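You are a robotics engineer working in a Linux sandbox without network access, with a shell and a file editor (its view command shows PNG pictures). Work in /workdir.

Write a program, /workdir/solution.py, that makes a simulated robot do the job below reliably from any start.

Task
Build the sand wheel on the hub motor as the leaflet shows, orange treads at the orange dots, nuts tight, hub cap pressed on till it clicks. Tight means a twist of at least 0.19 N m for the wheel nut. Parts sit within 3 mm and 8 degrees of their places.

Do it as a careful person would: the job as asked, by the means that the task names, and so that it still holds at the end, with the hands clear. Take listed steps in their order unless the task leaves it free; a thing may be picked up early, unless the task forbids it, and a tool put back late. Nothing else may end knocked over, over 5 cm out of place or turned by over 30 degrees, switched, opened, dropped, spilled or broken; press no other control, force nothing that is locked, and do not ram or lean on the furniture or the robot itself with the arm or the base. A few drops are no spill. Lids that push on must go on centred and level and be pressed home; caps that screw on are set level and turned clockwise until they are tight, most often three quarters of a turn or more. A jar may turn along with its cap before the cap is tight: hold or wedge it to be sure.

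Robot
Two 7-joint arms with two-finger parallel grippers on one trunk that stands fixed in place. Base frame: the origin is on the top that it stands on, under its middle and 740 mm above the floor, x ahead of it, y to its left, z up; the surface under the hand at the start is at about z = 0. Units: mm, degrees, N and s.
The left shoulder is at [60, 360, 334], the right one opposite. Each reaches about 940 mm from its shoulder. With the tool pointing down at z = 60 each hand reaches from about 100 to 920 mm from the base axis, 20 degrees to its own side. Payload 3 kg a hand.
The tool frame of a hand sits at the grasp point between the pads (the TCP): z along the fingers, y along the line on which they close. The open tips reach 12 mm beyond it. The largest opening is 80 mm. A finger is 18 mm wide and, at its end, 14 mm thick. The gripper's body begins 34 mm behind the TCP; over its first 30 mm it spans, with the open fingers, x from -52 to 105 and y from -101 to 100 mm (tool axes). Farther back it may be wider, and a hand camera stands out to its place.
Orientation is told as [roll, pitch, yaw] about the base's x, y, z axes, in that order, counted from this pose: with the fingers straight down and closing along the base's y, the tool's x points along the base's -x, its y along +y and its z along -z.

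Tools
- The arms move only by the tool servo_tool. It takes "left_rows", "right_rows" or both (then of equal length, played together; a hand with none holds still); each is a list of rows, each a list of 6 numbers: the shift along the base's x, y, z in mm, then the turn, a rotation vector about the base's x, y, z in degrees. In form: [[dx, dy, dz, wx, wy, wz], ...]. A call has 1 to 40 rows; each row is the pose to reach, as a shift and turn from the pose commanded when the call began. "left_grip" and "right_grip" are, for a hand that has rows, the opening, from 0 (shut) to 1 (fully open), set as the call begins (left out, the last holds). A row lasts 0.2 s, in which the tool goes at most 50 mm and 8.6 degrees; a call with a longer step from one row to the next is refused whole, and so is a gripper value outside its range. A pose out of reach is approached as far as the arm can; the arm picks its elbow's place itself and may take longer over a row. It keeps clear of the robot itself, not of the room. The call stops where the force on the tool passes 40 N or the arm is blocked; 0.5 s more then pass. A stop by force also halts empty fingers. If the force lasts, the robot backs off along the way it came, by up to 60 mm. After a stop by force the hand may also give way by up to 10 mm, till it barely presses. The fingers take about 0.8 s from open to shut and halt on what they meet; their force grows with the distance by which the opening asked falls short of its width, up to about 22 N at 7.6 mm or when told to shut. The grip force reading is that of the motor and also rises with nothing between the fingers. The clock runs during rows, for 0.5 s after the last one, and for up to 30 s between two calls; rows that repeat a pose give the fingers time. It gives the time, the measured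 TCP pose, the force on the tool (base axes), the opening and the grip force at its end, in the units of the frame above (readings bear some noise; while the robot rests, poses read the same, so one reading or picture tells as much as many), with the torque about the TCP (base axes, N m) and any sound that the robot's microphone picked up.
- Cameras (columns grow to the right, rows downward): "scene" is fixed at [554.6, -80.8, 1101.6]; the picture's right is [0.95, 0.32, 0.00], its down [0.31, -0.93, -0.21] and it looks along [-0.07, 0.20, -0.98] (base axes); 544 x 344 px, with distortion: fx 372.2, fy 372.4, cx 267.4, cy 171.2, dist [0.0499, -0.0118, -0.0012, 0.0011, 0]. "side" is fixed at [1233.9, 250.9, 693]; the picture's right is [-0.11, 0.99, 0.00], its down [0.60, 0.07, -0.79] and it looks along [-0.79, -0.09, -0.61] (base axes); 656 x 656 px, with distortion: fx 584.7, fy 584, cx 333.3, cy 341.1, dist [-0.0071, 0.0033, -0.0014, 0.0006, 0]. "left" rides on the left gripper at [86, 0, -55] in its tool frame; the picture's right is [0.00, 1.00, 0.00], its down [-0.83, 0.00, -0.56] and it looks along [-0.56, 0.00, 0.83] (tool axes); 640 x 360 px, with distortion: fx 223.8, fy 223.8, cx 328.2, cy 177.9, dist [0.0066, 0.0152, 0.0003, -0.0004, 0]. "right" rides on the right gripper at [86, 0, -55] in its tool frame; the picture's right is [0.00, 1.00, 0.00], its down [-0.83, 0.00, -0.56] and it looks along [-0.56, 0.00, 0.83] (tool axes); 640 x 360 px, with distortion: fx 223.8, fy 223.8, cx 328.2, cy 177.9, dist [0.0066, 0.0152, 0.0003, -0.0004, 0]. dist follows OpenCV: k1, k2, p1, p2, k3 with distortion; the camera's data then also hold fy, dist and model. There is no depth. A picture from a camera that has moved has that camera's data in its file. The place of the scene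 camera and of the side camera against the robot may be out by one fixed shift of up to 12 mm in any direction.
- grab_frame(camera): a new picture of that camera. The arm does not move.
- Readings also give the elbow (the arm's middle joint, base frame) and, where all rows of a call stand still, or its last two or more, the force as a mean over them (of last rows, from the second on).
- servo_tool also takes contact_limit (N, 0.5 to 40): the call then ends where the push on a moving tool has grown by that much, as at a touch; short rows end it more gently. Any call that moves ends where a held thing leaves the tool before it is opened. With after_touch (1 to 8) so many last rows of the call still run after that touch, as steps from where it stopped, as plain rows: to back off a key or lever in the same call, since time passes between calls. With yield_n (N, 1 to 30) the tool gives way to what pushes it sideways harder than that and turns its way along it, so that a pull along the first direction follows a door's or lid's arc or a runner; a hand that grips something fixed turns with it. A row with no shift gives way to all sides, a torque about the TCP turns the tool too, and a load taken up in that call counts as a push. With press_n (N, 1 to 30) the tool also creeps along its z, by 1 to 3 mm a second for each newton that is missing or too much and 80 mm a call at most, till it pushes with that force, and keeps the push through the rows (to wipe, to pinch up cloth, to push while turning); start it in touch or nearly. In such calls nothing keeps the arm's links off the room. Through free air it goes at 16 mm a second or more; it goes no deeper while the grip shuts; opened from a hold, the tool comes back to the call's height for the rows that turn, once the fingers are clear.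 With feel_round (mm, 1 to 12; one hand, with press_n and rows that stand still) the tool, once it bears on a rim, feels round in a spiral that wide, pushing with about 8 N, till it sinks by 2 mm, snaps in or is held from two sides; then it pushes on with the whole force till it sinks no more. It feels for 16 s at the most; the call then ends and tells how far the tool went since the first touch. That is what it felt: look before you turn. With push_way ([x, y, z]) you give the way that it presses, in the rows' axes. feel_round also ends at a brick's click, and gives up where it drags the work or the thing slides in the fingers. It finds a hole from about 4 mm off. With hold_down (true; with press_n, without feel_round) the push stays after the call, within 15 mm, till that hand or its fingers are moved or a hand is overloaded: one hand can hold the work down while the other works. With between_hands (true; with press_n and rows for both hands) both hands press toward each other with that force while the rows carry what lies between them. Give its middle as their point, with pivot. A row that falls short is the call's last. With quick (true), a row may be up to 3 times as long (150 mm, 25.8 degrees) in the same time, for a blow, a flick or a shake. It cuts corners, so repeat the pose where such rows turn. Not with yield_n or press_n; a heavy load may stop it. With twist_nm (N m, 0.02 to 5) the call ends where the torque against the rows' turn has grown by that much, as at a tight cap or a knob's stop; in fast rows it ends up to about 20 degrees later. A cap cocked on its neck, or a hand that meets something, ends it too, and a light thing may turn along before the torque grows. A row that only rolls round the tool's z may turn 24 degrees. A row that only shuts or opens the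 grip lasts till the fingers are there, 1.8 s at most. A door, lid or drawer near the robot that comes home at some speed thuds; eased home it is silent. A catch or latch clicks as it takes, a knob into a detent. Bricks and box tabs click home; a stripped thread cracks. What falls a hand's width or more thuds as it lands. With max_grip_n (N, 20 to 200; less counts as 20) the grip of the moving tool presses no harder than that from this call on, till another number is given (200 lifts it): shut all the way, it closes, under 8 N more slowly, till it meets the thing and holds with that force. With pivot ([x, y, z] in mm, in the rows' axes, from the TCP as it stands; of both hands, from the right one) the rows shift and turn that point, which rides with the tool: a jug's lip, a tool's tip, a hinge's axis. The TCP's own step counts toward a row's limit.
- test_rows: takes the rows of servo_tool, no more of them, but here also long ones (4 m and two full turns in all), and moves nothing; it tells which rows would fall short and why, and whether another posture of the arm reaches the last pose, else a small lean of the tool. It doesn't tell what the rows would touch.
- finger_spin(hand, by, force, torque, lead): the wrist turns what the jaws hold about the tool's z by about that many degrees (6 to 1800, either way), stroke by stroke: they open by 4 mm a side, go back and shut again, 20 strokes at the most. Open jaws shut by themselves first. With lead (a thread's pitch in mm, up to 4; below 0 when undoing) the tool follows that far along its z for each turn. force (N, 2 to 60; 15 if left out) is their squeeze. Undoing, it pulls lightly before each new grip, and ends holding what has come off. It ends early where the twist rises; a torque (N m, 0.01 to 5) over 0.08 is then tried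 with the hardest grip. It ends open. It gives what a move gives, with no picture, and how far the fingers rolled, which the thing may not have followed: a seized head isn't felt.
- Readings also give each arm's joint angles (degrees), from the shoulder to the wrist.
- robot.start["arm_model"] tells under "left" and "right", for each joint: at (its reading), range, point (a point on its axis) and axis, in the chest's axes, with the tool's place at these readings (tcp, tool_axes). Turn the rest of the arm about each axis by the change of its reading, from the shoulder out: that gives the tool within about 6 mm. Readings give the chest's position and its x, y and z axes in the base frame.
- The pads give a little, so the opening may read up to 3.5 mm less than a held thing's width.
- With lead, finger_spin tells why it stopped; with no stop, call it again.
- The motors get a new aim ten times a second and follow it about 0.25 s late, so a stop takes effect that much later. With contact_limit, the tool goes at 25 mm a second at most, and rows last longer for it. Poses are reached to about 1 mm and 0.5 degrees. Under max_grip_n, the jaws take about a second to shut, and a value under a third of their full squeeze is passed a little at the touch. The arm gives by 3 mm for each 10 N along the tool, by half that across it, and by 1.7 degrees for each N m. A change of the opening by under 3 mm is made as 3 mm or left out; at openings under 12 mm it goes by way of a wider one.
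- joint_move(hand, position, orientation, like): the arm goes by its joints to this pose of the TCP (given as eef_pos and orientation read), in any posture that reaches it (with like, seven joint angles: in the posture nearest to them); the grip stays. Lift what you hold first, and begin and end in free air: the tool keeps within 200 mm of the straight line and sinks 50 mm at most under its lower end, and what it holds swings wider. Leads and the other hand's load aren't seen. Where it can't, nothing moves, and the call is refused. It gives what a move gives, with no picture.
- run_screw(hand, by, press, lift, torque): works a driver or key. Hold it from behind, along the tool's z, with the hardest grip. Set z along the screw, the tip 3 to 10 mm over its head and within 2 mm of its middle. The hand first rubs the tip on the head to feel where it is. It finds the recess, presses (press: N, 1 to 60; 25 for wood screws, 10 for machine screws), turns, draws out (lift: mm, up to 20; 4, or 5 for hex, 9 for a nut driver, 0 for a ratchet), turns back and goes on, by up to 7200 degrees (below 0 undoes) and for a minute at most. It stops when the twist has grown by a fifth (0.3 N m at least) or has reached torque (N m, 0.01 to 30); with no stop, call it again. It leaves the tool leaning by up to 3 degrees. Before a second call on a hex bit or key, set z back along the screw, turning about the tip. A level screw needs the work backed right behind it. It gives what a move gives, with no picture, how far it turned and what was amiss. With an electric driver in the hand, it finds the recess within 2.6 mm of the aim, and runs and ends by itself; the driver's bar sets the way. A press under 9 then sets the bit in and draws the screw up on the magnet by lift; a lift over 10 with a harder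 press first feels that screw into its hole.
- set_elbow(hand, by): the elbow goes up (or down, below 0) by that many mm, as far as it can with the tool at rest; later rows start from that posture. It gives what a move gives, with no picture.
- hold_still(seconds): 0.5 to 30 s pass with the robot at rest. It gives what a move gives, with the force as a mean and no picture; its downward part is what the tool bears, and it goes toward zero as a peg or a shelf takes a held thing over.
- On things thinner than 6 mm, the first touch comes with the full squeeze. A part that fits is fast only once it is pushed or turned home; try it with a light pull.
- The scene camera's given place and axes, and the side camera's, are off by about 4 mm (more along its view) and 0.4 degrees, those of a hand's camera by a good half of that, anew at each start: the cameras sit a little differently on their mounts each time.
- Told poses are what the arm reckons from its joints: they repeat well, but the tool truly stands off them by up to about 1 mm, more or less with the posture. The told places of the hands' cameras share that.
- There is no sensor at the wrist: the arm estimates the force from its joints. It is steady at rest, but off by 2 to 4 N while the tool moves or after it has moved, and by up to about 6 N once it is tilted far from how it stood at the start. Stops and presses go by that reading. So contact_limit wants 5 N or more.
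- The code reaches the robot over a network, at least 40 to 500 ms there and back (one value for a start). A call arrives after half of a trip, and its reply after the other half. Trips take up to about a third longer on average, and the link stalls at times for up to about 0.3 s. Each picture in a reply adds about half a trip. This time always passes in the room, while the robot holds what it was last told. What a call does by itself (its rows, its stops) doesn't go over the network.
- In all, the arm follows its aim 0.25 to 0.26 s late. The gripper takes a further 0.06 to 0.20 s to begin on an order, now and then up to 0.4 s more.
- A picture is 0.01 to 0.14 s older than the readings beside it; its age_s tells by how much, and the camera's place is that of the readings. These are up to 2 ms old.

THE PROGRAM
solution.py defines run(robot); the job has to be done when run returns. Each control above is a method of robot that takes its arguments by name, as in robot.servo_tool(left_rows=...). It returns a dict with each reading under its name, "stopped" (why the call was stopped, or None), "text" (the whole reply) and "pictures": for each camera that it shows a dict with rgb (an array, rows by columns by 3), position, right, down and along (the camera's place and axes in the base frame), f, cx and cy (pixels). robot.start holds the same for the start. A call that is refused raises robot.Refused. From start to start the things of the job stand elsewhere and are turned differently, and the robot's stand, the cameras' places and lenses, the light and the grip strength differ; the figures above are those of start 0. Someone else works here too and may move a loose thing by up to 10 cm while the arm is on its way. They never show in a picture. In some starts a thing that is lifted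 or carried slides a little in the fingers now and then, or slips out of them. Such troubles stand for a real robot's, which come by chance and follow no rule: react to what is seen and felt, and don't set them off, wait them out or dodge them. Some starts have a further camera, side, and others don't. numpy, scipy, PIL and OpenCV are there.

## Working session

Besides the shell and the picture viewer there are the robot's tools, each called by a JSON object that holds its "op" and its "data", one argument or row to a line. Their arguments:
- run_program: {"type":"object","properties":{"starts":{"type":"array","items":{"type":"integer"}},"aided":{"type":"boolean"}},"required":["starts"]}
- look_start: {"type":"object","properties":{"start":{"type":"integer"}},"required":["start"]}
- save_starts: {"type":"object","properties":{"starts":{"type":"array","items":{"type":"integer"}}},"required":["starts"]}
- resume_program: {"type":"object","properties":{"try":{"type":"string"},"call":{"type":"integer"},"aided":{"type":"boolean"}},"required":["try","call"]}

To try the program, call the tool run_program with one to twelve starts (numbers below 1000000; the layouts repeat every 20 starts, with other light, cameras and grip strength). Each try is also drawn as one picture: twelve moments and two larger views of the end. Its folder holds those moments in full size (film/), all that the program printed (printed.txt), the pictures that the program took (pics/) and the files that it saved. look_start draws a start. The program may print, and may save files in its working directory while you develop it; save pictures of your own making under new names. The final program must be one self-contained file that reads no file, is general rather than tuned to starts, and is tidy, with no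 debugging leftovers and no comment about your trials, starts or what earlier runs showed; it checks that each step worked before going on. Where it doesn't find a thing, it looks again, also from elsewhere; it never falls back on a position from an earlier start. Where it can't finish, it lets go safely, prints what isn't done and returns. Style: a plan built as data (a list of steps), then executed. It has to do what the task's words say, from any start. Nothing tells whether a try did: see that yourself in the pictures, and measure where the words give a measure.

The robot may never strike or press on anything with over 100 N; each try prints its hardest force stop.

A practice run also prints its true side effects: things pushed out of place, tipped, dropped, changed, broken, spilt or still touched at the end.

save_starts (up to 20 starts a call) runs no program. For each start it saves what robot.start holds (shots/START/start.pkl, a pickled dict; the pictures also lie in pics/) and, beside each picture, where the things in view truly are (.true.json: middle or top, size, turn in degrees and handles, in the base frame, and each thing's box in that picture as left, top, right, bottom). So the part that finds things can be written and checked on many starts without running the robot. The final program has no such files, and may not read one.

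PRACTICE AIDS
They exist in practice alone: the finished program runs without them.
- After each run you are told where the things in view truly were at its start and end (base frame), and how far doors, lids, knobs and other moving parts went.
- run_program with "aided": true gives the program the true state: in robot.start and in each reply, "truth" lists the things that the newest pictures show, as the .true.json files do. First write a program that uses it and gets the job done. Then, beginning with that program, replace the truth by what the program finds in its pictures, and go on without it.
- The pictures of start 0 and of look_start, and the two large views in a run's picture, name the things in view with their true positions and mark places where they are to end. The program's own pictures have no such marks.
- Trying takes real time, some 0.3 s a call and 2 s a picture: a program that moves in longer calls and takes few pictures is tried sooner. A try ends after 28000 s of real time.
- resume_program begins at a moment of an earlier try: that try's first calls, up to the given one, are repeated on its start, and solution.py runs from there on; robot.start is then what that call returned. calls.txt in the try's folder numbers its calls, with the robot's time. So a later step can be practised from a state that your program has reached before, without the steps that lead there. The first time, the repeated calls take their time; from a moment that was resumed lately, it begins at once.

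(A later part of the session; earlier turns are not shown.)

{"op": "run_program", "data": {
  "starts": [1,2,3,5,8,9,11,13,14,15,16,19],
  "aided": true
}}

```text
start 1: the program ran to its end; ended at 58 s after 53 calls; force stops 0; side effects: none; picture: runs/010_start1/film.png
truly, at the start (base frame, mm): slotted rim middle [699.0, -35.0, 25.0], turned -81.0 degrees; orange tread middle [687.0, 89.0, 41.0], turned 90.0 degrees; black tread middle [770.0, 89.0, 41.0], turned 90.0 degrees; black tread middle [604.0, 89.0, 41.0], turned 90.0 degrees; orange tread middle [570.0, 239.0, 14.0], turned -14.0 degrees; black tread middle [776.0, 241.0, 14.0], turned -99.0 degrees; black tread middle [721.0, 206.0, 18.0], turned -114.0 degrees; orange tread middle [213.0, 89.0, 41.0], turned 90.0 degrees; black tread middle [296.0, 89.0, 41.0], turned 90.0 degrees; black tread middle [130.0, 89.0, 41.0], turned 90.0 degrees; outer rim middle [188.0, -38.0, 23.0], turned 165.0 degrees; wheel nut middle [278.0, 203.0, 12.0], turned 50.0 degrees; wheel nut middle [230.0, 130.0, 23.0], turned -92.0 degrees; wheel nut middle [208.0, 221.0, 12.0], turned 131.0 degrees; hub cap middle [53.0, 194.0, 12.0], turned -111.0 degrees; wheel leaflet middle [412.0, -258.0, 133.0], turned -175.0 degrees
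truly, at the end (base frame, mm): slotted rim middle [699.0, -35.0, 25.0], turned -81.0 degrees; orange tread middle [687.0, 89.0, 41.0], turned 90.0 degrees; black tread middle [770.0, 89.0, 41.0], turned 90.0 degrees; black tread middle [604.0, 89.0, 41.0], turned 90.0 degrees; orange tread middle [570.0, 239.0, 14.0], turned -14.0 degrees; black tread middle [776.0, 241.0, 14.0], turned -99.0 degrees; black tread middle [721.0, 206.0, 18.0], turned -114.0 degrees; orange tread middle [213.0, 89.0, 41.0], turned 90.0 degrees; black tread middle [296.0, 89.0, 41.0], turned 90.0 degrees; black tread middle [130.0, 89.0, 41.0], turned 90.0 degrees; outer rim middle [188.0, -38.0, 23.0], turned 165.0 degrees; wheel nut middle [278.0, 203.0, 12.0], turned 50.0 degrees; wheel nut middle [230.0, 130.0, 23.0], turned -92.0 degrees; wheel nut middle [208.0, 221.0, 12.0], turned 131.0 degrees; hub cap middle [53.0, 194.0, 12.0], turned -111.0 degrees; hub motor middle [450.0, 10.0, 71.0], turned 180.0 degrees
Ls4 (290, 180, 180, -170, 20) left hand would fall short: row 10 (row 10: joint 2, 4 at its end (1 is at the shoulder); short by 5.0 mm and 2.0 degrees; another posture of the arm

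start 2: the program ran to its end; ended at 54 s after 53 calls; force stops 0; side effects: none; picture: runs/010_start2/film.png
truly, at the start (base frame, mm): slotted rim middle [712.0, -38.0, 25.0], turned -160.0 degrees; orange tread middle [687.0, 90.0, 41.0], turned 90.0 degrees; black tread middle [770.0, 90.0, 41.0], turned 90.0 degrees; black tread middle [552.0, 53.0, 40.0], turned -160.0 degrees; orange tread middle [636.0, 175.0, 40.0], turned -123.0 degrees; black tread middle [750.0, 235.0, 14.0], turned 149.0 degrees; black tread middle [698.0, 244.0, 24.0], turned 9.0 degrees; orange tread middle [213.0, 89.0, 41.0], turned 90.0 degrees; black tread middle [296.0, 89.0, 41.0], turned 90.0 degrees; black tread middle [130.0, 89.0, 41.0], turned 90.0 degrees; outer rim middle [188.0, -38.0, 23.0], turned 165.0 degrees; wheel nut middle [297.0, 174.0, 23.0], turned 57.0 degrees; wheel nut middle [258.0, 249.0, 12.0], turned -105.0 degrees; wheel nut middle [170.0, 143.0, 23.0], turned 64.0 degrees; hub cap middle [71.0, 176.0, 12.0], turned -40.0 degrees; hub motor middle [450.0, 10.0, 71.0], turned -180.0 degrees
truly, at the end (base frame, mm): slotted rim middle [712.0, -38.0, 25.0], turned -160.0 degrees; orange tread middle [687.0, 90.0, 41.0], turned 90.0 degrees; black tread middle [770.0, 90.0, 41.0], turned 90.0 degrees; black tread middle [552.0, 53.0, 40.0], turned -160.0 degrees; orange tread middle [636.0, 175.0, 40.0], turned -123.0 degrees; black tread middle [750.0, 235.0, 14.0], turned 149.0 degrees; black tread middle [698.0, 244.0, 24.0], turned 9.0 degrees; orange tread middle [213.0, 89.0, 41.0], turned 90.0 degrees; black tread middle [296.0, 89.0, 41.0], turned 90.0 degrees; black tread middle [130.0, 89.0, 41.0], turned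 90.0 degrees; outer rim middle [188.0, -38.0, 23.0], turned 165.0 degrees; wheel nut middle [297.0, 174.0, 23.0], turned 57.0 degrees; wheel nut middle [258.0, 249.0, 12.0], turned -105.0 degrees; wheel nut middle [170.0, 143.0, 23.0], turned 64.0 degrees; hub cap middle [71.0, 176.0, 12.0], turned -40.0 degrees; hub motor middle [450.0, 10.0, 71.0], turned -180.0 degrees
Ls4 (290, 180, 180, -170, 20) left hand would fall short: row 10 (row 10: joint 2, 4 at its end (1 is at the shoulder); short by 5.0 mm and 2.0 degrees; another posture of the arm

start 3: the program ran to its end; ended at 54 s after 53 calls; force stops 0; side effects: none; picture: runs/010_start3/film.png
truly, at the start (base frame, mm): slotted rim middle [712.0, -38.0, 25.0], turned -160.0 degrees; orange tread middle [687.0, 89.0, 41.0], turned 90.0 degrees; black tread middle [770.0, 89.0, 41.0], turned 90.0 degrees; black tread middle [556.0, 39.0, 40.0], turned -177.0 degrees; orange tread middle [599.0, 212.0, 29.0], turned 114.0 degrees; black tread middle [866.0, 189.0, 15.0], turned 99.0 degrees; black tread middle [655.0, 225.0, 14.0], turned -124.0 degrees; orange tread middle [213.0, 89.0, 41.0], turned 90.0 degrees; black tread middle [322.0, 43.0, 40.0], turned 19.0 degrees; black tread middle [130.0, 89.0, 41.0], turned 90.0 degrees; outer rim middle [188.0, -38.0, 23.0], turned 165.0 degrees; wheel nut middle [302.0, 181.0, 23.0], turned -135.0 degrees; wheel nut middle [277.0, 128.0, 23.0], turned 157.0 degrees; wheel nut middle [218.0, 252.0, 12.0], turned 61.0 degrees; hub cap middle [138.0, 247.0, 12.0], turned -103.0 degrees; hub motor middle [450.0, 10.0, 71.0], turned 180.0 degrees
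truly, at the end (base frame, mm): slotted rim middle [712.0, -38.0, 25.0], turned -160.0 degrees; orange tread middle [687.0, 89.0, 41.0], turned 90.0 degrees; black tread middle [770.0, 89.0, 41.0], turned 90.0 degrees; black tread middle [556.0, 39.0, 40.0], turned -177.0 degrees; orange tread middle [599.0, 212.0, 29.0], turned 114.0 degrees; black tread middle [866.0, 189.0, 15.0], turned 99.0 degrees; black tread middle [655.0, 225.0, 14.0], turned -124.0 degrees; orange tread middle [213.0, 89.0, 41.0], turned 90.0 degrees; black tread middle [322.0, 43.0, 40.0], turned 19.0 degrees; black tread middle [130.0, 89.0, 41.0], turned 90.0 degrees; outer rim middle [188.0, -38.0, 23.0], turned 165.0 degrees; wheel nut middle [302.0, 181.0, 23.0], turned -135.0 degrees; wheel nut middle [277.0, 128.0, 23.0], turned 157.0 degrees; wheel nut middle [218.0, 252.0, 12.0], turned 61.0 degrees; hub motor middle [450.0, 10.0, 71.0], turned 180.0 degrees; wheel kit board middle [450.0, 30.0, 10.0], turned 180.0 degrees
Ls4 (290, 180, 180, -170, 20) left hand would fall short: row 10 (row 10: joint 2, 4 at its end (1 is at the shoulder); short by 5.0 mm and 2.0 degrees; another posture of the arm

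start 5: the program ran to its end; ended at 56 s after 53 calls; force stops 0; side effects: none; picture: runs/010_start5/film.png
truly, at the start (base frame, mm): slotted rim middle [763.0, -98.0, 25.0], turned -5.0 degrees; orange tread middle [682.0, 132.0, 32.0], turned -94.0 degrees; black tread middle [770.0, 90.0, 41.0], turned 90.0 degrees; black tread middle [604.0, 89.0, 41.0], turned 90.0 degrees; orange tread middle [537.0, 246.0, 29.0], turned -116.0 degrees; black tread middle [765.0, 210.0, 29.0], turned 90.0 degrees; black tread middle [618.0, 247.0, 14.0], turned 96.0 degrees; orange tread middle [213.0, 89.0, 41.0], turned 90.0 degrees; black tread middle [296.0, 89.0, 41.0], turned 90.0 degrees; black tread middle [130.0, 89.0, 41.0], turned 90.0 degrees; outer rim middle [188.0, -38.0, 23.0], turned 165.0 degrees; wheel nut middle [315.0, 152.0, 23.0], turned -180.0 degrees; wheel nut middle [253.0, 248.0, 12.0], turned -115.0 degrees; wheel nut middle [202.0, 182.0, 23.0], turned -46.0 degrees; hub cap middle [43.0, 138.0, 12.0], turned -143.0 degrees; wheel leaflet middle [437.0, -251.0, 133.0], turned 180.0 degrees
truly, at the end (base frame, mm): slotted rim middle [763.0, -98.0, 25.0], turned -5.0 degrees; orange tread middle [682.0, 132.0, 32.0], turned -94.0 degrees; black tread middle [770.0, 90.0, 41.0], turned 90.0 degrees; black tread middle [604.0, 89.0, 41.0], turned 90.0 degrees; orange tread middle [537.0, 246.0, 29.0], turned -116.0 degrees; black tread middle [765.0, 210.0, 29.0], turned 90.0 degrees; black tread middle [618.0, 247.0, 14.0], turned 96.0 degrees; orange tread middle [213.0, 89.0, 41.0], turned 90.0 degrees; black tread middle [296.0, 89.0, 41.0], turned 90.0 degrees; black tread middle [130.0, 89.0, 41.0],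 turned 90.0 degrees; outer rim middle [188.0, -38.0, 23.0], turned 165.0 degrees; wheel nut middle [315.0, 152.0, 23.0], turned -180.0 degrees; wheel nut middle [253.0, 248.0, 12.0], turned -115.0 degrees; wheel nut middle [202.0, 182.0, 23.0], turned -46.0 degrees; hub motor middle [450.0, 10.0, 71.0], turned -180.0 degrees; wheel kit board middle [450.0, 30.0, 10.0], turned -180.0 degrees
Ls4 (290, 180, 180, -170, 20) left hand would fall short: row 10 (row 10: joint 2, 4 at its end (1 is at the shoulder); short by 5.0 mm and 2.0 degrees; another posture of the arm

start 8: the program ran to its end; ended at 63 s after 53 calls; force stops 0; side effects: none; picture: runs/010_start8/film.png
truly, at the start (base frame, mm): slotted rim middle [739.0, -32.0, 25.0], turned 179.0 degrees; orange tread middle [687.0, 89.0, 41.0], turned 90.0 degrees; black tread middle [770.0, 89.0, 41.0], turned 90.0 degrees; black tread middle [570.0, 50.0, 40.0], turned -118.0 degrees; orange tread middle [621.0, 224.0, 18.0], turned -104.0 degrees; black tread middle [740.0, 208.0, 16.0], turned -12.0 degrees; black tread middle [660.0, 199.0, 33.0], turned -40.0 degrees; orange tread middle [213.0, 89.0, 41.0], turned 90.0 degrees; black tread middle [296.0, 89.0, 41.0], turned 90.0 degrees; black tread middle [130.0, 89.0, 41.0], turned 90.0 degrees; outer rim middle [199.0, -38.0, 23.0], turned -6.0 degrees; wheel nut middle [312.0, 235.0, 12.0], turned -27.0 degrees; wheel nut middle [239.0, 159.0, 23.0], turned -24.0 degrees; wheel nut middle [212.0, 206.0, 12.0], turned -21.0 degrees; hub cap middle [147.0, 204.0, 14.0], turned 61.0 degrees; wheel leaflet middle [540.0, -268.0, 133.0], turned -178.0 degrees
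truly, at the end (base frame, mm): slotted rim middle [739.0, -32.0, 25.0], turned 179.0 degrees; orange tread middle [687.0, 89.0, 41.0], turned 90.0 degrees; black tread middle [770.0, 89.0, 41.0], turned 90.0 degrees; black tread middle [570.0, 50.0, 40.0], turned -118.0 degrees; orange tread middle [621.0, 224.0, 18.0], turned -104.0 degrees; black tread middle [740.0, 208.0, 16.0], turned -12.0 degrees; black tread middle [660.0, 199.0, 33.0], turned -40.0 degrees; orange tread middle [213.0, 89.0, 41.0], turned 90.0 degrees; black tread middle [296.0, 89.0, 41.0], turned 90.0 degrees; black tread middle [130.0, 89.0, 41.0], turned 90.0 degrees; outer rim middle [199.0, -38.0, 23.0], turned -6.0 degrees; wheel nut middle [312.0, 235.0, 12.0], turned -27.0 degrees; wheel nut middle [239.0, 159.0, 23.0], turned -24.0 degrees; wheel nut middle [212.0, 206.0, 12.0], turned -21.0 degrees; hub cap middle [147.0, 204.0, 14.0], turned 61.0 degrees; hub motor middle [450.0, 10.0, 71.0], turned 180.0 degrees
Ls4 (290, 180, 180, -170, 20) left hand would fall short: row 10 (row 10: joint 2, 4 at its end (1 is at the shoulder); short by 5.0 mm and 2.0 degrees; another posture of the arm

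start 9: the program ran to its end; ended at 56 s after 53 calls; force stops 0; side effects: none; picture: runs/010_start9/film.png
truly, at the start (base frame, mm): slotted rim middle [731.0, -40.0, 25.0], turned -93.0 degrees; orange tread middle [685.0, 88.0, 41.0], turned 90.0 degrees; black tread middle [770.0, 89.0, 41.0], turned 93.0 degrees; black tread middle [558.0, 57.0, 40.0], turned 49.0 degrees; orange tread middle [575.0, 204.0, 16.0], turned -58.0 degrees; black tread middle [729.0, 115.0, 31.0], turned 58.0 degrees; black tread middle [736.0, 239.0, 14.0], turned -176.0 degrees; orange tread middle [213.0, 89.0, 41.0], turned 90.0 degrees; black tread middle [296.0, 89.0, 41.0], turned 90.0 degrees; black tread middle [130.0, 89.0, 41.0], turned 90.0 degrees; outer rim middle [188.0, -38.0, 23.0], turned 165.0 degrees; wheel nut middle [315.0, 152.0, 23.0], turned 180.0 degrees; wheel nut middle [277.0, 220.0, 12.0], turned -68.0 degrees; wheel nut middle [218.0, 211.0, 12.0], turned 70.0 degrees; hub cap middle [42.0, 161.0, 12.0], turned 150.0 degrees; wheel leaflet middle [426.0, -277.0, 133.0], turned 177.0 degrees
truly, at the end (base frame, mm): slotted rim middle [731.0, -40.0, 25.0], turned -93.0 degrees; orange tread middle [685.0, 88.0, 41.0], turned 90.0 degrees; black tread middle [770.0, 89.0, 41.0], turned 93.0 degrees; black tread middle [558.0, 57.0, 40.0], turned 49.0 degrees; orange tread middle [575.0, 204.0, 16.0], turned -58.0 degrees; black tread middle [729.0, 115.0, 31.0], turned 58.0 degrees; black tread middle [736.0, 239.0, 14.0], turned -176.0 degrees; orange tread middle [213.0, 89.0, 41.0], turned 90.0 degrees; black tread middle [296.0, 89.0, 41.0], turned 90.0 degrees; black tread middle [130.0, 89.0, 41.0], turned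 90.0 degrees; outer rim middle [188.0, -38.0, 23.0], turned 165.0 degrees; wheel nut middle [315.0, 152.0, 23.0], turned 180.0 degrees; wheel nut middle [277.0, 220.0, 12.0], turned -68.0 degrees; wheel nut middle [218.0, 211.0, 12.0], turned 70.0 degrees; hub cap middle [42.0, 161.0, 12.0], turned 150.0 degrees; hub motor middle [450.0, 10.0, 71.0], turned -180.0 degrees
Ls4 (290, 180, 180, -170, 20) left hand would fall short: row 10 (row 10: joint 2, 4 at its end (1 is at the shoulder); short by 5.0 mm and 2.0 degrees; another posture of the arm

start 11: the program ran to its end; ended at 71 s after 53 calls; force stops 0; side effects: none; picture: runs/010_start11/film.png
truly, at the start (base frame, mm): slotted rim middle [762.0, -38.0, 25.0], turned -160.0 degrees; orange tread middle [737.0, 89.0, 41.0], turned 90.0 degrees; black tread middle [820.0, 89.0, 41.0], turned 90.0 degrees; black tread middle [589.0, 74.0, 26.0], turned 132.0 degrees; orange tread middle [609.0, 247.0, 29.0], turned -58.0 degrees; black tread middle [820.0, 155.0, 41.0], turned 90.0 degrees; black tread middle [737.0, 155.0, 41.0], turned 90.0 degrees; orange tread middle [263.0, 89.0, 41.0], turned 90.0 degrees; black tread middle [346.0, 89.0, 41.0], turned 90.0 degrees; black tread middle [180.0, 89.0, 41.0], turned 90.0 degrees; outer rim middle [238.0, -38.0, 23.0], turned 165.0 degrees; wheel nut middle [361.0, 186.0, 23.0], turned -51.0 degrees; wheel nut middle [307.0, 168.0, 23.0], turned -101.0 degrees; wheel nut middle [228.0, 238.0, 12.0], turned 154.0 degrees; hub cap middle [127.0, 165.0, 14.0], turned -35.0 degrees; wheel leaflet middle [541.0, -270.0, 133.0], turned -179.0 degrees
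truly, at the end (base frame, mm): slotted rim middle [762.0, -38.0, 25.0], turned -160.0 degrees; orange tread middle [737.0, 89.0, 41.0], turned 90.0 degrees; black tread middle [820.0, 89.0, 41.0], turned 90.0 degrees; black tread middle [589.0, 74.0, 26.0], turned 132.0 degrees; orange tread middle [609.0, 247.0, 29.0], turned -58.0 degrees; black tread middle [820.0, 155.0, 41.0], turned 90.0 degrees; black tread middle [737.0, 155.0, 41.0], turned 90.0 degrees; orange tread middle [263.0, 89.0, 41.0], turned 90.0 degrees; black tread middle [346.0, 89.0, 41.0], turned 90.0 degrees; black tread middle [180.0, 89.0, 41.0], turned 90.0 degrees; outer rim middle [238.0, -38.0, 23.0], turned 165.0 degrees; wheel nut middle [361.0, 186.0, 23.0], turned -51.0 degrees; wheel nut middle [307.0, 168.0, 23.0], turned -101.0 degrees; wheel nut middle [228.0, 238.0, 12.0], turned 154.0 degrees; hub cap middle [127.0, 165.0, 14.0], turned -35.0 degrees; hub motor middle [500.0, 10.0, 71.0], turned -180.0 degrees
Ls4 (290, 180, 180, -170, 20) left hand would fall short: row 10 (row 10: joint 2, 4 at its end (1 is at the shoulder); short by 5.0 mm and 2.0 degrees; another posture of the arm

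start 13: the program ran to its end; ended at 60 s after 53 calls; force stops 0; side effects: none; picture: runs/010_start13/film.png
truly, at the start (base frame, mm): slotted rim middle [712.0, -38.0, 25.0], turned -160.0 degrees; orange tread middle [687.0, 89.0, 41.0], turned 90.0 degrees; black tread middle [770.0, 89.0, 41.0], turned 90.0 degrees; black tread middle [604.0, 89.0, 41.0], turned 90.0 degrees; orange tread middle [532.0, 117.0, 40.0], turned 140.0 degrees; black tread middle [765.0, 248.0, 14.0], turned 5.0 degrees; black tread middle [670.0, 209.0, 29.0], turned -106.0 degrees; orange tread middle [213.0, 89.0, 41.0], turned 90.0 degrees; black tread middle [296.0, 89.0, 41.0], turned 90.0 degrees; black tread middle [130.0, 89.0, 41.0], turned 90.0 degrees; outer rim middle [188.0, -38.0, 23.0], turned 165.0 degrees; wheel nut middle [315.0, 241.0, 12.0], turned -90.0 degrees; wheel nut middle [245.0, 252.0, 12.0], turned -60.0 degrees; wheel nut middle [196.0, 188.0, 23.0], turned -30.0 degrees; hub cap middle [109.0, 227.0, 12.0], turned 102.0 degrees; wheel leaflet middle [422.0, -275.0, 133.0], turned -172.0 degrees
truly, at the end (base frame, mm): slotted rim middle [712.0, -38.0, 25.0], turned -160.0 degrees; orange tread middle [687.0, 89.0, 41.0], turned 90.0 degrees; black tread middle [770.0, 89.0, 41.0], turned 90.0 degrees; black tread middle [604.0, 89.0, 41.0], turned 90.0 degrees; orange tread middle [532.0, 117.0, 40.0], turned 140.0 degrees; black tread middle [765.0, 248.0, 14.0], turned 5.0 degrees; black tread middle [670.0, 209.0, 29.0], turned -106.0 degrees; orange tread middle [213.0, 89.0, 41.0], turned 90.0 degrees; black tread middle [296.0, 89.0, 41.0], turned 90.0 degrees; black tread middle [130.0, 89.0, 41.0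], turned 90.0 degrees; outer rim middle [188.0, -38.0, 23.0], turned 165.0 degrees; wheel nut middle [315.0, 241.0, 12.0], turned -90.0 degrees; wheel nut middle [245.0, 252.0, 12.0], turned -60.0 degrees; wheel nut middle [196.0, 188.0, 23.0], turned -30.0 degrees; hub cap middle [109.0, 227.0, 12.0], turned 102.0 degrees; hub motor middle [450.0, 10.0, 71.0], turned 180.0 degrees
Ls4 (290, 180, 180, -170, 20) left hand would fall short: row 10 (row 10: joint 2, 4 at its end (1 is at the shoulder); short by 5.0 mm and 2.0 degrees; another posture of the arm

start 14: the program ran to its end; ended at 55 s after 53 calls; force stops 0; side effects: none; picture: runs/010_start14/film.png
truly, at the start (base frame, mm): slotted rim middle [712.0, -38.0, 25.0], turned -160.0 degrees; orange tread middle [687.0, 90.0, 41.0], turned 90.0 degrees; black tread middle [770.0, 90.0, 41.0], turned 90.0 degrees; black tread middle [559.0, 70.0, 40.0], turned -80.0 degrees; orange tread middle [542.0, 129.0, 25.0], turned 173.0 degrees; black tread middle [757.0, 214.0, 20.0], turned 127.0 degrees; black tread middle [635.0, 125.0, 25.0], turned -170.0 degrees; orange tread middle [213.0, 89.0, 41.0], turned 90.0 degrees; black tread middle [357.0, 75.0, 25.0], turned 10.0 degrees; black tread middle [130.0, 89.0, 41.0], turned 90.0 degrees; outer rim middle [188.0, -38.0, 23.0], turned 165.0 degrees; wheel nut middle [315.0, 152.0, 23.0], turned -180.0 degrees; wheel nut middle [292.0, 236.0, 12.0], turned 91.0 degrees; wheel nut middle [213.0, 208.0, 12.0], turned 174.0 degrees; hub cap middle [33.0, 172.0, 12.0], turned -164.0 degrees; wheel leaflet middle [468.0, -276.0, 133.0], turned 171.0 degrees
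truly, at the end (base frame, mm): slotted rim middle [712.0, -38.0, 25.0], turned -160.0 degrees; orange tread middle [687.0, 90.0, 41.0], turned 90.0 degrees; black tread middle [770.0, 90.0, 41.0], turned 90.0 degrees; black tread middle [559.0, 70.0, 40.0], turned -80.0 degrees; orange tread middle [542.0, 129.0, 25.0], turned 173.0 degrees; black tread middle [757.0, 214.0, 20.0], turned 127.0 degrees; black tread middle [635.0, 125.0, 25.0], turned -170.0 degrees; orange tread middle [213.0, 89.0, 41.0], turned 90.0 degrees; black tread middle [357.0, 75.0, 25.0], turned 10.0 degrees; black tread middle [130.0, 89.0, 41.0], turned 90.0 degrees; outer rim middle [188.0, -38.0, 23.0], turned 165.0 degrees; wheel nut middle [315.0, 152.0, 23.0], turned -180.0 degrees; wheel nut middle [292.0, 236.0, 12.0], turned 91.0 degrees; wheel nut middle [213.0, 208.0, 12.0], turned 174.0 degrees; hub cap middle [33.0, 172.0, 12.0], turned -164.0 degrees; hub motor middle [450.0, 10.0, 71.0], turned -180.0 degrees
Ls4 (290, 180, 180, -170, 20) left hand would fall short: row 10 (row 10: joint 2, 4 at its end (1 is at the shoulder); short by 5.0 mm and 2.0 degrees; another posture of the arm

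start 15: the program ran to its end; ended at 52 s after 53 calls; force stops 0; side effects: none; picture: runs/010_start15/film.png
truly, at the start (base frame, mm): slotted rim middle [712.0, -38.0, 25.0], turned -160.0 degrees; orange tread middle [687.0, 90.0, 41.0], turned 90.0 degrees; black tread middle [787.0, 113.0, 40.0], turned -17.0 degrees; black tread middle [604.0, 89.0, 41.0], turned 90.0 degrees; orange tread middle [630.0, 237.0, 29.0], turned 92.0 degrees; black tread middle [775.0, 243.0, 24.0], turned -179.0 degrees; black tread middle [731.0, 245.0, 14.0], turned 70.0 degrees; orange tread middle [213.0, 89.0, 41.0], turned 90.0 degrees; black tread middle [352.0, 65.0, 25.0], turned -146.0 degrees; black tread middle [130.0, 89.0, 41.0], turned 90.0 degrees; outer rim middle [188.0, -38.0, 23.0], turned 165.0 degrees; wheel nut middle [310.0, 132.0, 23.0], turned 97.0 degrees; wheel nut middle [240.0, 202.0, 12.0], turned -85.0 degrees; wheel nut middle [195.0, 152.0, 23.0], turned -180.0 degrees; hub cap middle [77.0, 180.0, 14.0], turned 154.0 degrees; wheel leaflet middle [387.0, -250.0, 133.0], turned 177.0 degrees
truly, at the end (base frame, mm): slotted rim middle [712.0, -38.0, 25.0], turned -160.0 degrees; orange tread middle [687.0, 90.0, 41.0], turned 90.0 degrees; black tread middle [787.0, 113.0, 40.0], turned -17.0 degrees; black tread middle [604.0, 89.0, 41.0], turned 90.0 degrees; orange tread middle [630.0, 237.0, 29.0], turned 92.0 degrees; black tread middle [775.0, 243.0, 24.0], turned -179.0 degrees; black tread middle [731.0, 245.0, 14.0], turned 70.0 degrees; orange tread middle [213.0, 89.0, 41.0], turned 90.0 degrees; black tread middle [352.0, 65.0, 25.0], turned -146.0 degrees; black tread middle [130.0, 89.0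, 41.0], turned 90.0 degrees; outer rim middle [188.0, -38.0, 23.0], turned 165.0 degrees; wheel nut middle [310.0, 132.0, 23.0], turned 97.0 degrees; wheel nut middle [240.0, 202.0, 12.0], turned -85.0 degrees; wheel nut middle [195.0, 152.0, 23.0], turned -180.0 degrees; hub motor middle [450.0, 10.0, 71.0], turned -180.0 degrees; wheel kit board middle [450.0, 30.0, 10.0], turned -180.0 degrees
Ls4 (290, 180, 180, -170, 20) left hand would fall short: row 10 (row 10: joint 2, 4 at its end (1 is at the shoulder); short by 5.0 mm and 2.0 degrees; another posture of the arm

start 16: the program ran to its end; ended at 69 s after 53 calls; force stops 0; side effects: none; picture: runs/010_start16/film.png
truly, at the start (base frame, mm): slotted rim middle [762.0, -38.0, 25.0], turned -160.0 degrees; orange tread middle [740.0, 131.0, 34.0], turned -92.0 degrees; black tread middle [820.0, 89.0, 41.0], turned 90.0 degrees; black tread middle [654.0, 89.0, 41.0], turned 90.0 degrees; orange tread middle [680.0, 254.0, 14.0], turned -150.0 degrees; black tread middle [800.0, 248.0, 14.0], turned -100.0 degrees; black tread middle [738.0, 189.0, 23.0], turned -133.0 degrees; orange tread middle [263.0, 89.0, 41.0], turned 90.0 degrees; black tread middle [346.0, 89.0, 41.0], turned 90.0 degrees; black tread middle [180.0, 89.0, 41.0], turned 90.0 degrees; outer rim middle [238.0, -38.0, 23.0], turned 165.0 degrees; wheel nut middle [349.0, 163.0, 23.0], turned 172.0 degrees; wheel nut middle [318.0, 238.0, 12.0], turned 11.0 degrees; wheel nut middle [270.0, 223.0, 12.0], turned -65.0 degrees; hub cap middle [169.0, 212.0, 12.0], turned -172.0 degrees; wheel leaflet middle [501.0, -264.0, 133.0], turned 177.0 degrees
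truly, at the end (base frame, mm): slotted rim middle [762.0, -38.0, 25.0], turned -160.0 degrees; orange tread middle [740.0, 131.0, 34.0], turned -92.0 degrees; black tread middle [820.0, 89.0, 41.0], turned 90.0 degrees; black tread middle [654.0, 89.0, 41.0], turned 90.0 degrees; orange tread middle [680.0, 254.0, 14.0], turned -150.0 degrees; black tread middle [800.0, 248.0, 14.0], turned -100.0 degrees; black tread middle [738.0, 189.0, 23.0], turned -133.0 degrees; orange tread middle [263.0, 89.0, 41.0], turned 90.0 degrees; black tread middle [346.0, 89.0, 41.0], turned 90.0 degrees; black tread middle [180.0, 89.0, 41.0], turned 90.0 degrees; outer rim middle [238.0, -38.0, 23.0], turned 165.0 degrees; wheel nut middle [349.0, 163.0, 23.0], turned 172.0 degrees; wheel nut middle [318.0, 238.0, 12.0], turned 11.0 degrees; wheel nut middle [270.0, 223.0, 12.0], turned -65.0 degrees; hub cap middle [169.0, 212.0, 12.0], turned -172.0 degrees; hub motor middle [500.0, 10.0, 71.0], turned 180.0 degrees
Ls4 (290, 180, 180, -170, 20) left hand would fall short: row 10 (row 10: joint 2, 4 at its end (1 is at the shoulder); short by 5.0 mm and 2.0 degrees; another posture of the arm

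start 19: the program ran to its end; ended at 65 s after 53 calls; force stops 0; side effects: none; picture: runs/010_start19/film.png
truly, at the start (base frame, mm): slotted rim middle [712.0, -38.0, 25.0], turned -160.0 degrees; orange tread middle [687.0, 90.0, 41.0], turned 90.0 degrees; black tread middle [772.0, 139.0, 32.0], turned 157.0 degrees; black tread middle [604.0, 89.0, 41.0], turned 90.0 degrees; orange tread middle [589.0, 277.0, 14.0], turned 25.0 degrees; black tread middle [782.0, 237.0, 24.0], turned -140.0 degrees; black tread middle [660.0, 253.0, 14.0], turned -18.0 degrees; orange tread middle [213.0, 89.0, 41.0], turned 90.0 degrees; black tread middle [296.0, 89.0, 41.0], turned 90.0 degrees; black tread middle [130.0, 89.0, 41.0], turned 90.0 degrees; outer rim middle [188.0, -38.0, 23.0], turned 165.0 degrees; wheel nut middle [275.0, 224.0, 12.0], turned -23.0 degrees; wheel nut middle [255.0, 152.0, 23.0], turned -180.0 degrees; wheel nut middle [183.0, 230.0, 13.0], turned 14.0 degrees; hub cap middle [83.0, 235.0, 12.0], turned 159.0 degrees; hub motor middle [450.0, 10.0, 71.0], turned -180.0 degrees
truly, at the end (base frame, mm): slotted rim middle [712.0, -38.0, 25.0], turned -160.0 degrees; orange tread middle [687.0, 90.0, 41.0], turned 90.0 degrees; black tread middle [772.0, 139.0, 32.0], turned 157.0 degrees; black tread middle [604.0, 89.0, 41.0], turned 90.0 degrees; orange tread middle [589.0, 277.0, 14.0], turned 25.0 degrees; black tread middle [782.0, 237.0, 24.0], turned -140.0 degrees; black tread middle [660.0, 253.0, 14.0], turned -18.0 degrees; orange tread middle [213.0, 89.0, 41.0], turned 90.0 degrees; black tread middle [296.0, 89.0, 41.0], turned 90.0 degrees; black tread middle [130.0, 89.0, 41.0],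 turned 90.0 degrees; outer rim middle [188.0, -38.0, 23.0], turned 165.0 degrees; wheel nut middle [275.0, 224.0, 12.0], turned -23.0 degrees; wheel nut middle [255.0, 152.0, 23.0], turned -180.0 degrees; wheel nut middle [183.0, 230.0, 13.0], turned 14.0 degrees; hub cap middle [83.0, 235.0, 12.0], turned 159.0 degrees; hub motor middle [450.0, 10.0, 71.0], turned -180.0 degrees
Ls4 (290, 180, 180, -170, 20) left hand would fall short: row 10 (row 10: joint 2, 4 at its end (1 is at the shoulder); short by 5.0 mm and 2.0 degrees; another posture of the arm
```

```bash
cd /workdir && ls . src dev runs && cat src/a_geom.py src/b_shapes.py
```

```text
.:
dev
pics
runs
shots
solution.py
src
start0
view

dev:
base.py
build.sh
devtools.py
lib.py
m1.py
m2.py
meas.py
mont.py
ov.py
rect.py
t1.py
t2.py
t3.py

runs:
002_start1
003_start17
004_start17
005_start17
006_start3
007_start3
008_start3
009_start14
009_start8
010_start1
010_start11
010_start13
010_start14
010_start15
010_start16
010_start19
010_start2
010_start3
010_start5
010_start8
010_start9

src:
a_geom.py
b_shapes.py
c_view.py
e_arm.py
import itertools
from dataclasses import dataclass, field

import cv2
import numpy as np
from scipy import ndimage
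from scipy.spatial import ConvexHull, cKDTree
from scipy.spatial.transform import Rotation

# ---------------------------------------------------------------- poses
# A pose is a 4 x 4 matrix. Lengths are in mm, angles in degrees.

UP = np.array([0.0, 0.0, 1.0])
FINGERS_DOWN = np.diag([-1.0, 1.0, -1.0, 1.0])


def unit(v):
    v = np.asarray(v, float)
    return v / (np.linalg.norm(v, axis=-1, keepdims=True) + 1e-12)


def shift(x=0.0, y=0.0, z=0.0):
    pose = np.eye(4)
    pose[:3, 3] = x, y, z
    return pose


def turn(x=0.0, y=0.0, z=0.0):
    """The pose that turns by this rotation vector."""
    pose = np.eye(4)
    pose[:3, :3] = Rotation.from_rotvec([x, y, z], degrees=True).as_matrix()
    return pose


def frame(origin, z, y):
    """The pose at origin with this z axis, and its y axis as near to y as can be."""
    z = unit(z)
    x = unit(np.cross(y, z))
    pose = shift(*origin)
    pose[:3, :3] = np.column_stack([x, np.cross(z, x), z])
    return pose


def inv(pose):
    out = np.eye(4)
    out[:3, :3] = pose[:3, :3].T
    out[:3, 3] = -pose[:3, :3].T @ pose[:3, 3]
    return out


def apply(pose, points):
    return np.asarray(points, float) @ pose[:3, :3].T + pose[:3, 3]


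def between(a, b):
    """Shift and rotation vector from pose a to pose b, in the base's axes."""
    spin = Rotation.from_matrix(b[:3, :3] @ a[:3, :3].T).as_rotvec(degrees=True)
    return np.r_[b[:3, 3] - a[:3, 3], spin]


def stepped(pose, step):
    """The pose after a shift and turn in the base's axes; undoes between()."""
    out = turn(*step[3:]) @ pose
    out[:3, 3] = pose[:3, 3] + step[:3]
    return out


def apart(a, b):
    """Distance and angle between two poses."""
    step = between(a, b)
    return np.linalg.norm(step[:3]), np.linalg.norm(step[3:])


def angle(a, b):
    return np.degrees(np.arccos(np.clip(unit(a) @ unit(b), -1, 1)))


def heading(v):
    return np.degrees(np.arctan2(v[1], v[0]))


def wrap(degrees, period=360.0):
    return (degrees + period / 2) % period - period / 2


def polar(radius, degrees, z=0.0):
    a = np.radians(degrees)
    return np.stack(np.broadcast_arrays(radius * np.cos(a), radius * np.sin(a), z), -1).astype(float)


# ---------------------------------------------------------------- shapes

def solid(corners):
    """A convex solid as 14 planes (outward normal and offset)."""
    planes = np.unique(ConvexHull(corners).equations.round(4), axis=0)
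    return planes[np.arange(14) % len(planes)]


def box(x0, x1, y0, y1, z0, z1):
    return np.array(list(itertools.product((x0, x1), (y0, y1), (z0, z1))), float)


def drum(radius, z0, z1, x=0.0, y=0.0):
    return np.vstack([polar(radius, np.arange(0, 360, 30), z) for z in (z0, z1)]) + [x, y, 0]


def moved(pose, solids):
    return solids @ inv(pose)


def outside(solids, points):
    """How far each point lies outside the nearest of the solids."""
    if not len(solids):
        return np.full(np.shape(points)[:-1], np.inf)
    reach = points @ solids[..., :3].reshape(-1, 3).T + solids[..., 3].ravel()
    return reach.reshape(*reach.shape[:-1], *solids.shape[:2]).max(-1).min(-1)


def hidden(solids, points, eye):
    """Which points the solids hide from the eye."""
    if not len(solids) or not len(points):
        return np.zeros(len(points), bool)
    normals = solids[..., :3].reshape(-1, 3).T
    height = points @ normals + solids[..., 3].ravel() + 0.4
    rise = (eye - points) @ normals
    crossing = -height / np.where(np.abs(rise) < 1e-9, 1e-9, rise)
    form = (len(points), *solids.shape[:2])
    enter = np.where(rise < 0, crossing, 0.0).reshape(form).max(2)
    leave = np.where(rise >= 0, crossing, 1.0).reshape(form).min(2)
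    return (leave > np.maximum(enter, 0)).any(1)


def edges_of(rings, pitch=2.5):
    """Points on the edges of a skin over stacked rings: place, direction, both faces' normals."""
    rings = np.asarray(rings, float)
    ahead = np.roll(rings, -1, 1)
    sides = unit(np.cross(ahead[1:] - rings[:-1], rings[1:] - ahead[:-1]))
    caps = [unit(np.cross(r, np.roll(r, -1, 0)).sum(0)) + 0 * r for r in (rings[0], rings[-1])]
    faces = np.concatenate([-caps[0][None], sides, caps[1][None]])
    rows = []
    for starts, ends, one, other in ((rings, ahead, faces[:-1], faces[1:]),
                                     (rings[:-1], rings[1:], sides, np.roll(sides, 1, 1))):
        for a, b, n, m in zip(*(x.reshape(-1, 3) for x in (starts, ends, one, other))):
            count = max(1, round(np.linalg.norm(b - a) / pitch))
            rows += [[a + (b - a) * (i + 0.5) / count, unit(b - a), n, m] for i in range(count)]
    return np.array(rows)


def lathe(profile, x=0.0, y=0.0, sides=36):
    """Edges of a turned body; the profile (radius, z) runs up its outside, then inward."""
    around = np.arange(sides) * 360 / sides
    return edges_of([polar(r, around, z) + [x, y, 0] for r, z in profile])


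def outline(corners, pitch=2.5):
    """Edges of a mark or a hole in a level face."""
    corners = np.asarray(corners, float)
    rows = []
    for a, b in zip(corners, np.roll(corners, -1, 0)):
        count = max(1, round(np.linalg.norm(b - a) / pitch))
        rows += [[a + (b - a) * (i + 0.5) / count, unit(b - a), UP, 0 * UP] for i in range(count)]
    return np.array(rows)


def circle(radius, centre):
    sides = int(np.clip(radius * 2.5, 14, 120))
    radius /= np.cos(np.pi / sides)
    return outline(polar(radius, np.arange(sides) * 360 / sides) + centre, 99)


class Shape:
    """A part as its edges, which the cameras see, and as convex blocks, which fill it."""

    def __init__(self, edges, blocks):
        self.points, self.tangents, self.one, self.other = np.concatenate(edges).transpose(1, 0, 2)
        self.sharp = np.sum(self.one * self.other, 1) < 0.85
        self.blocks = blocks
        self.solids = np.array([solid(block) for block in blocks])

    def seen(self, eye):
        """Which edge points show to an eye in the part's frame."""
        sight = unit(eye - self.points)
        one, other = np.sum(self.one * sight, 1), np.sum(self.other * sight, 1)
        shown = np.where(self.sharp, np.maximum(one, other) > 0.03, one * other < 0)
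        shown[shown] = ~hidden(self.solids, self.points[shown], eye)
        return shown
```

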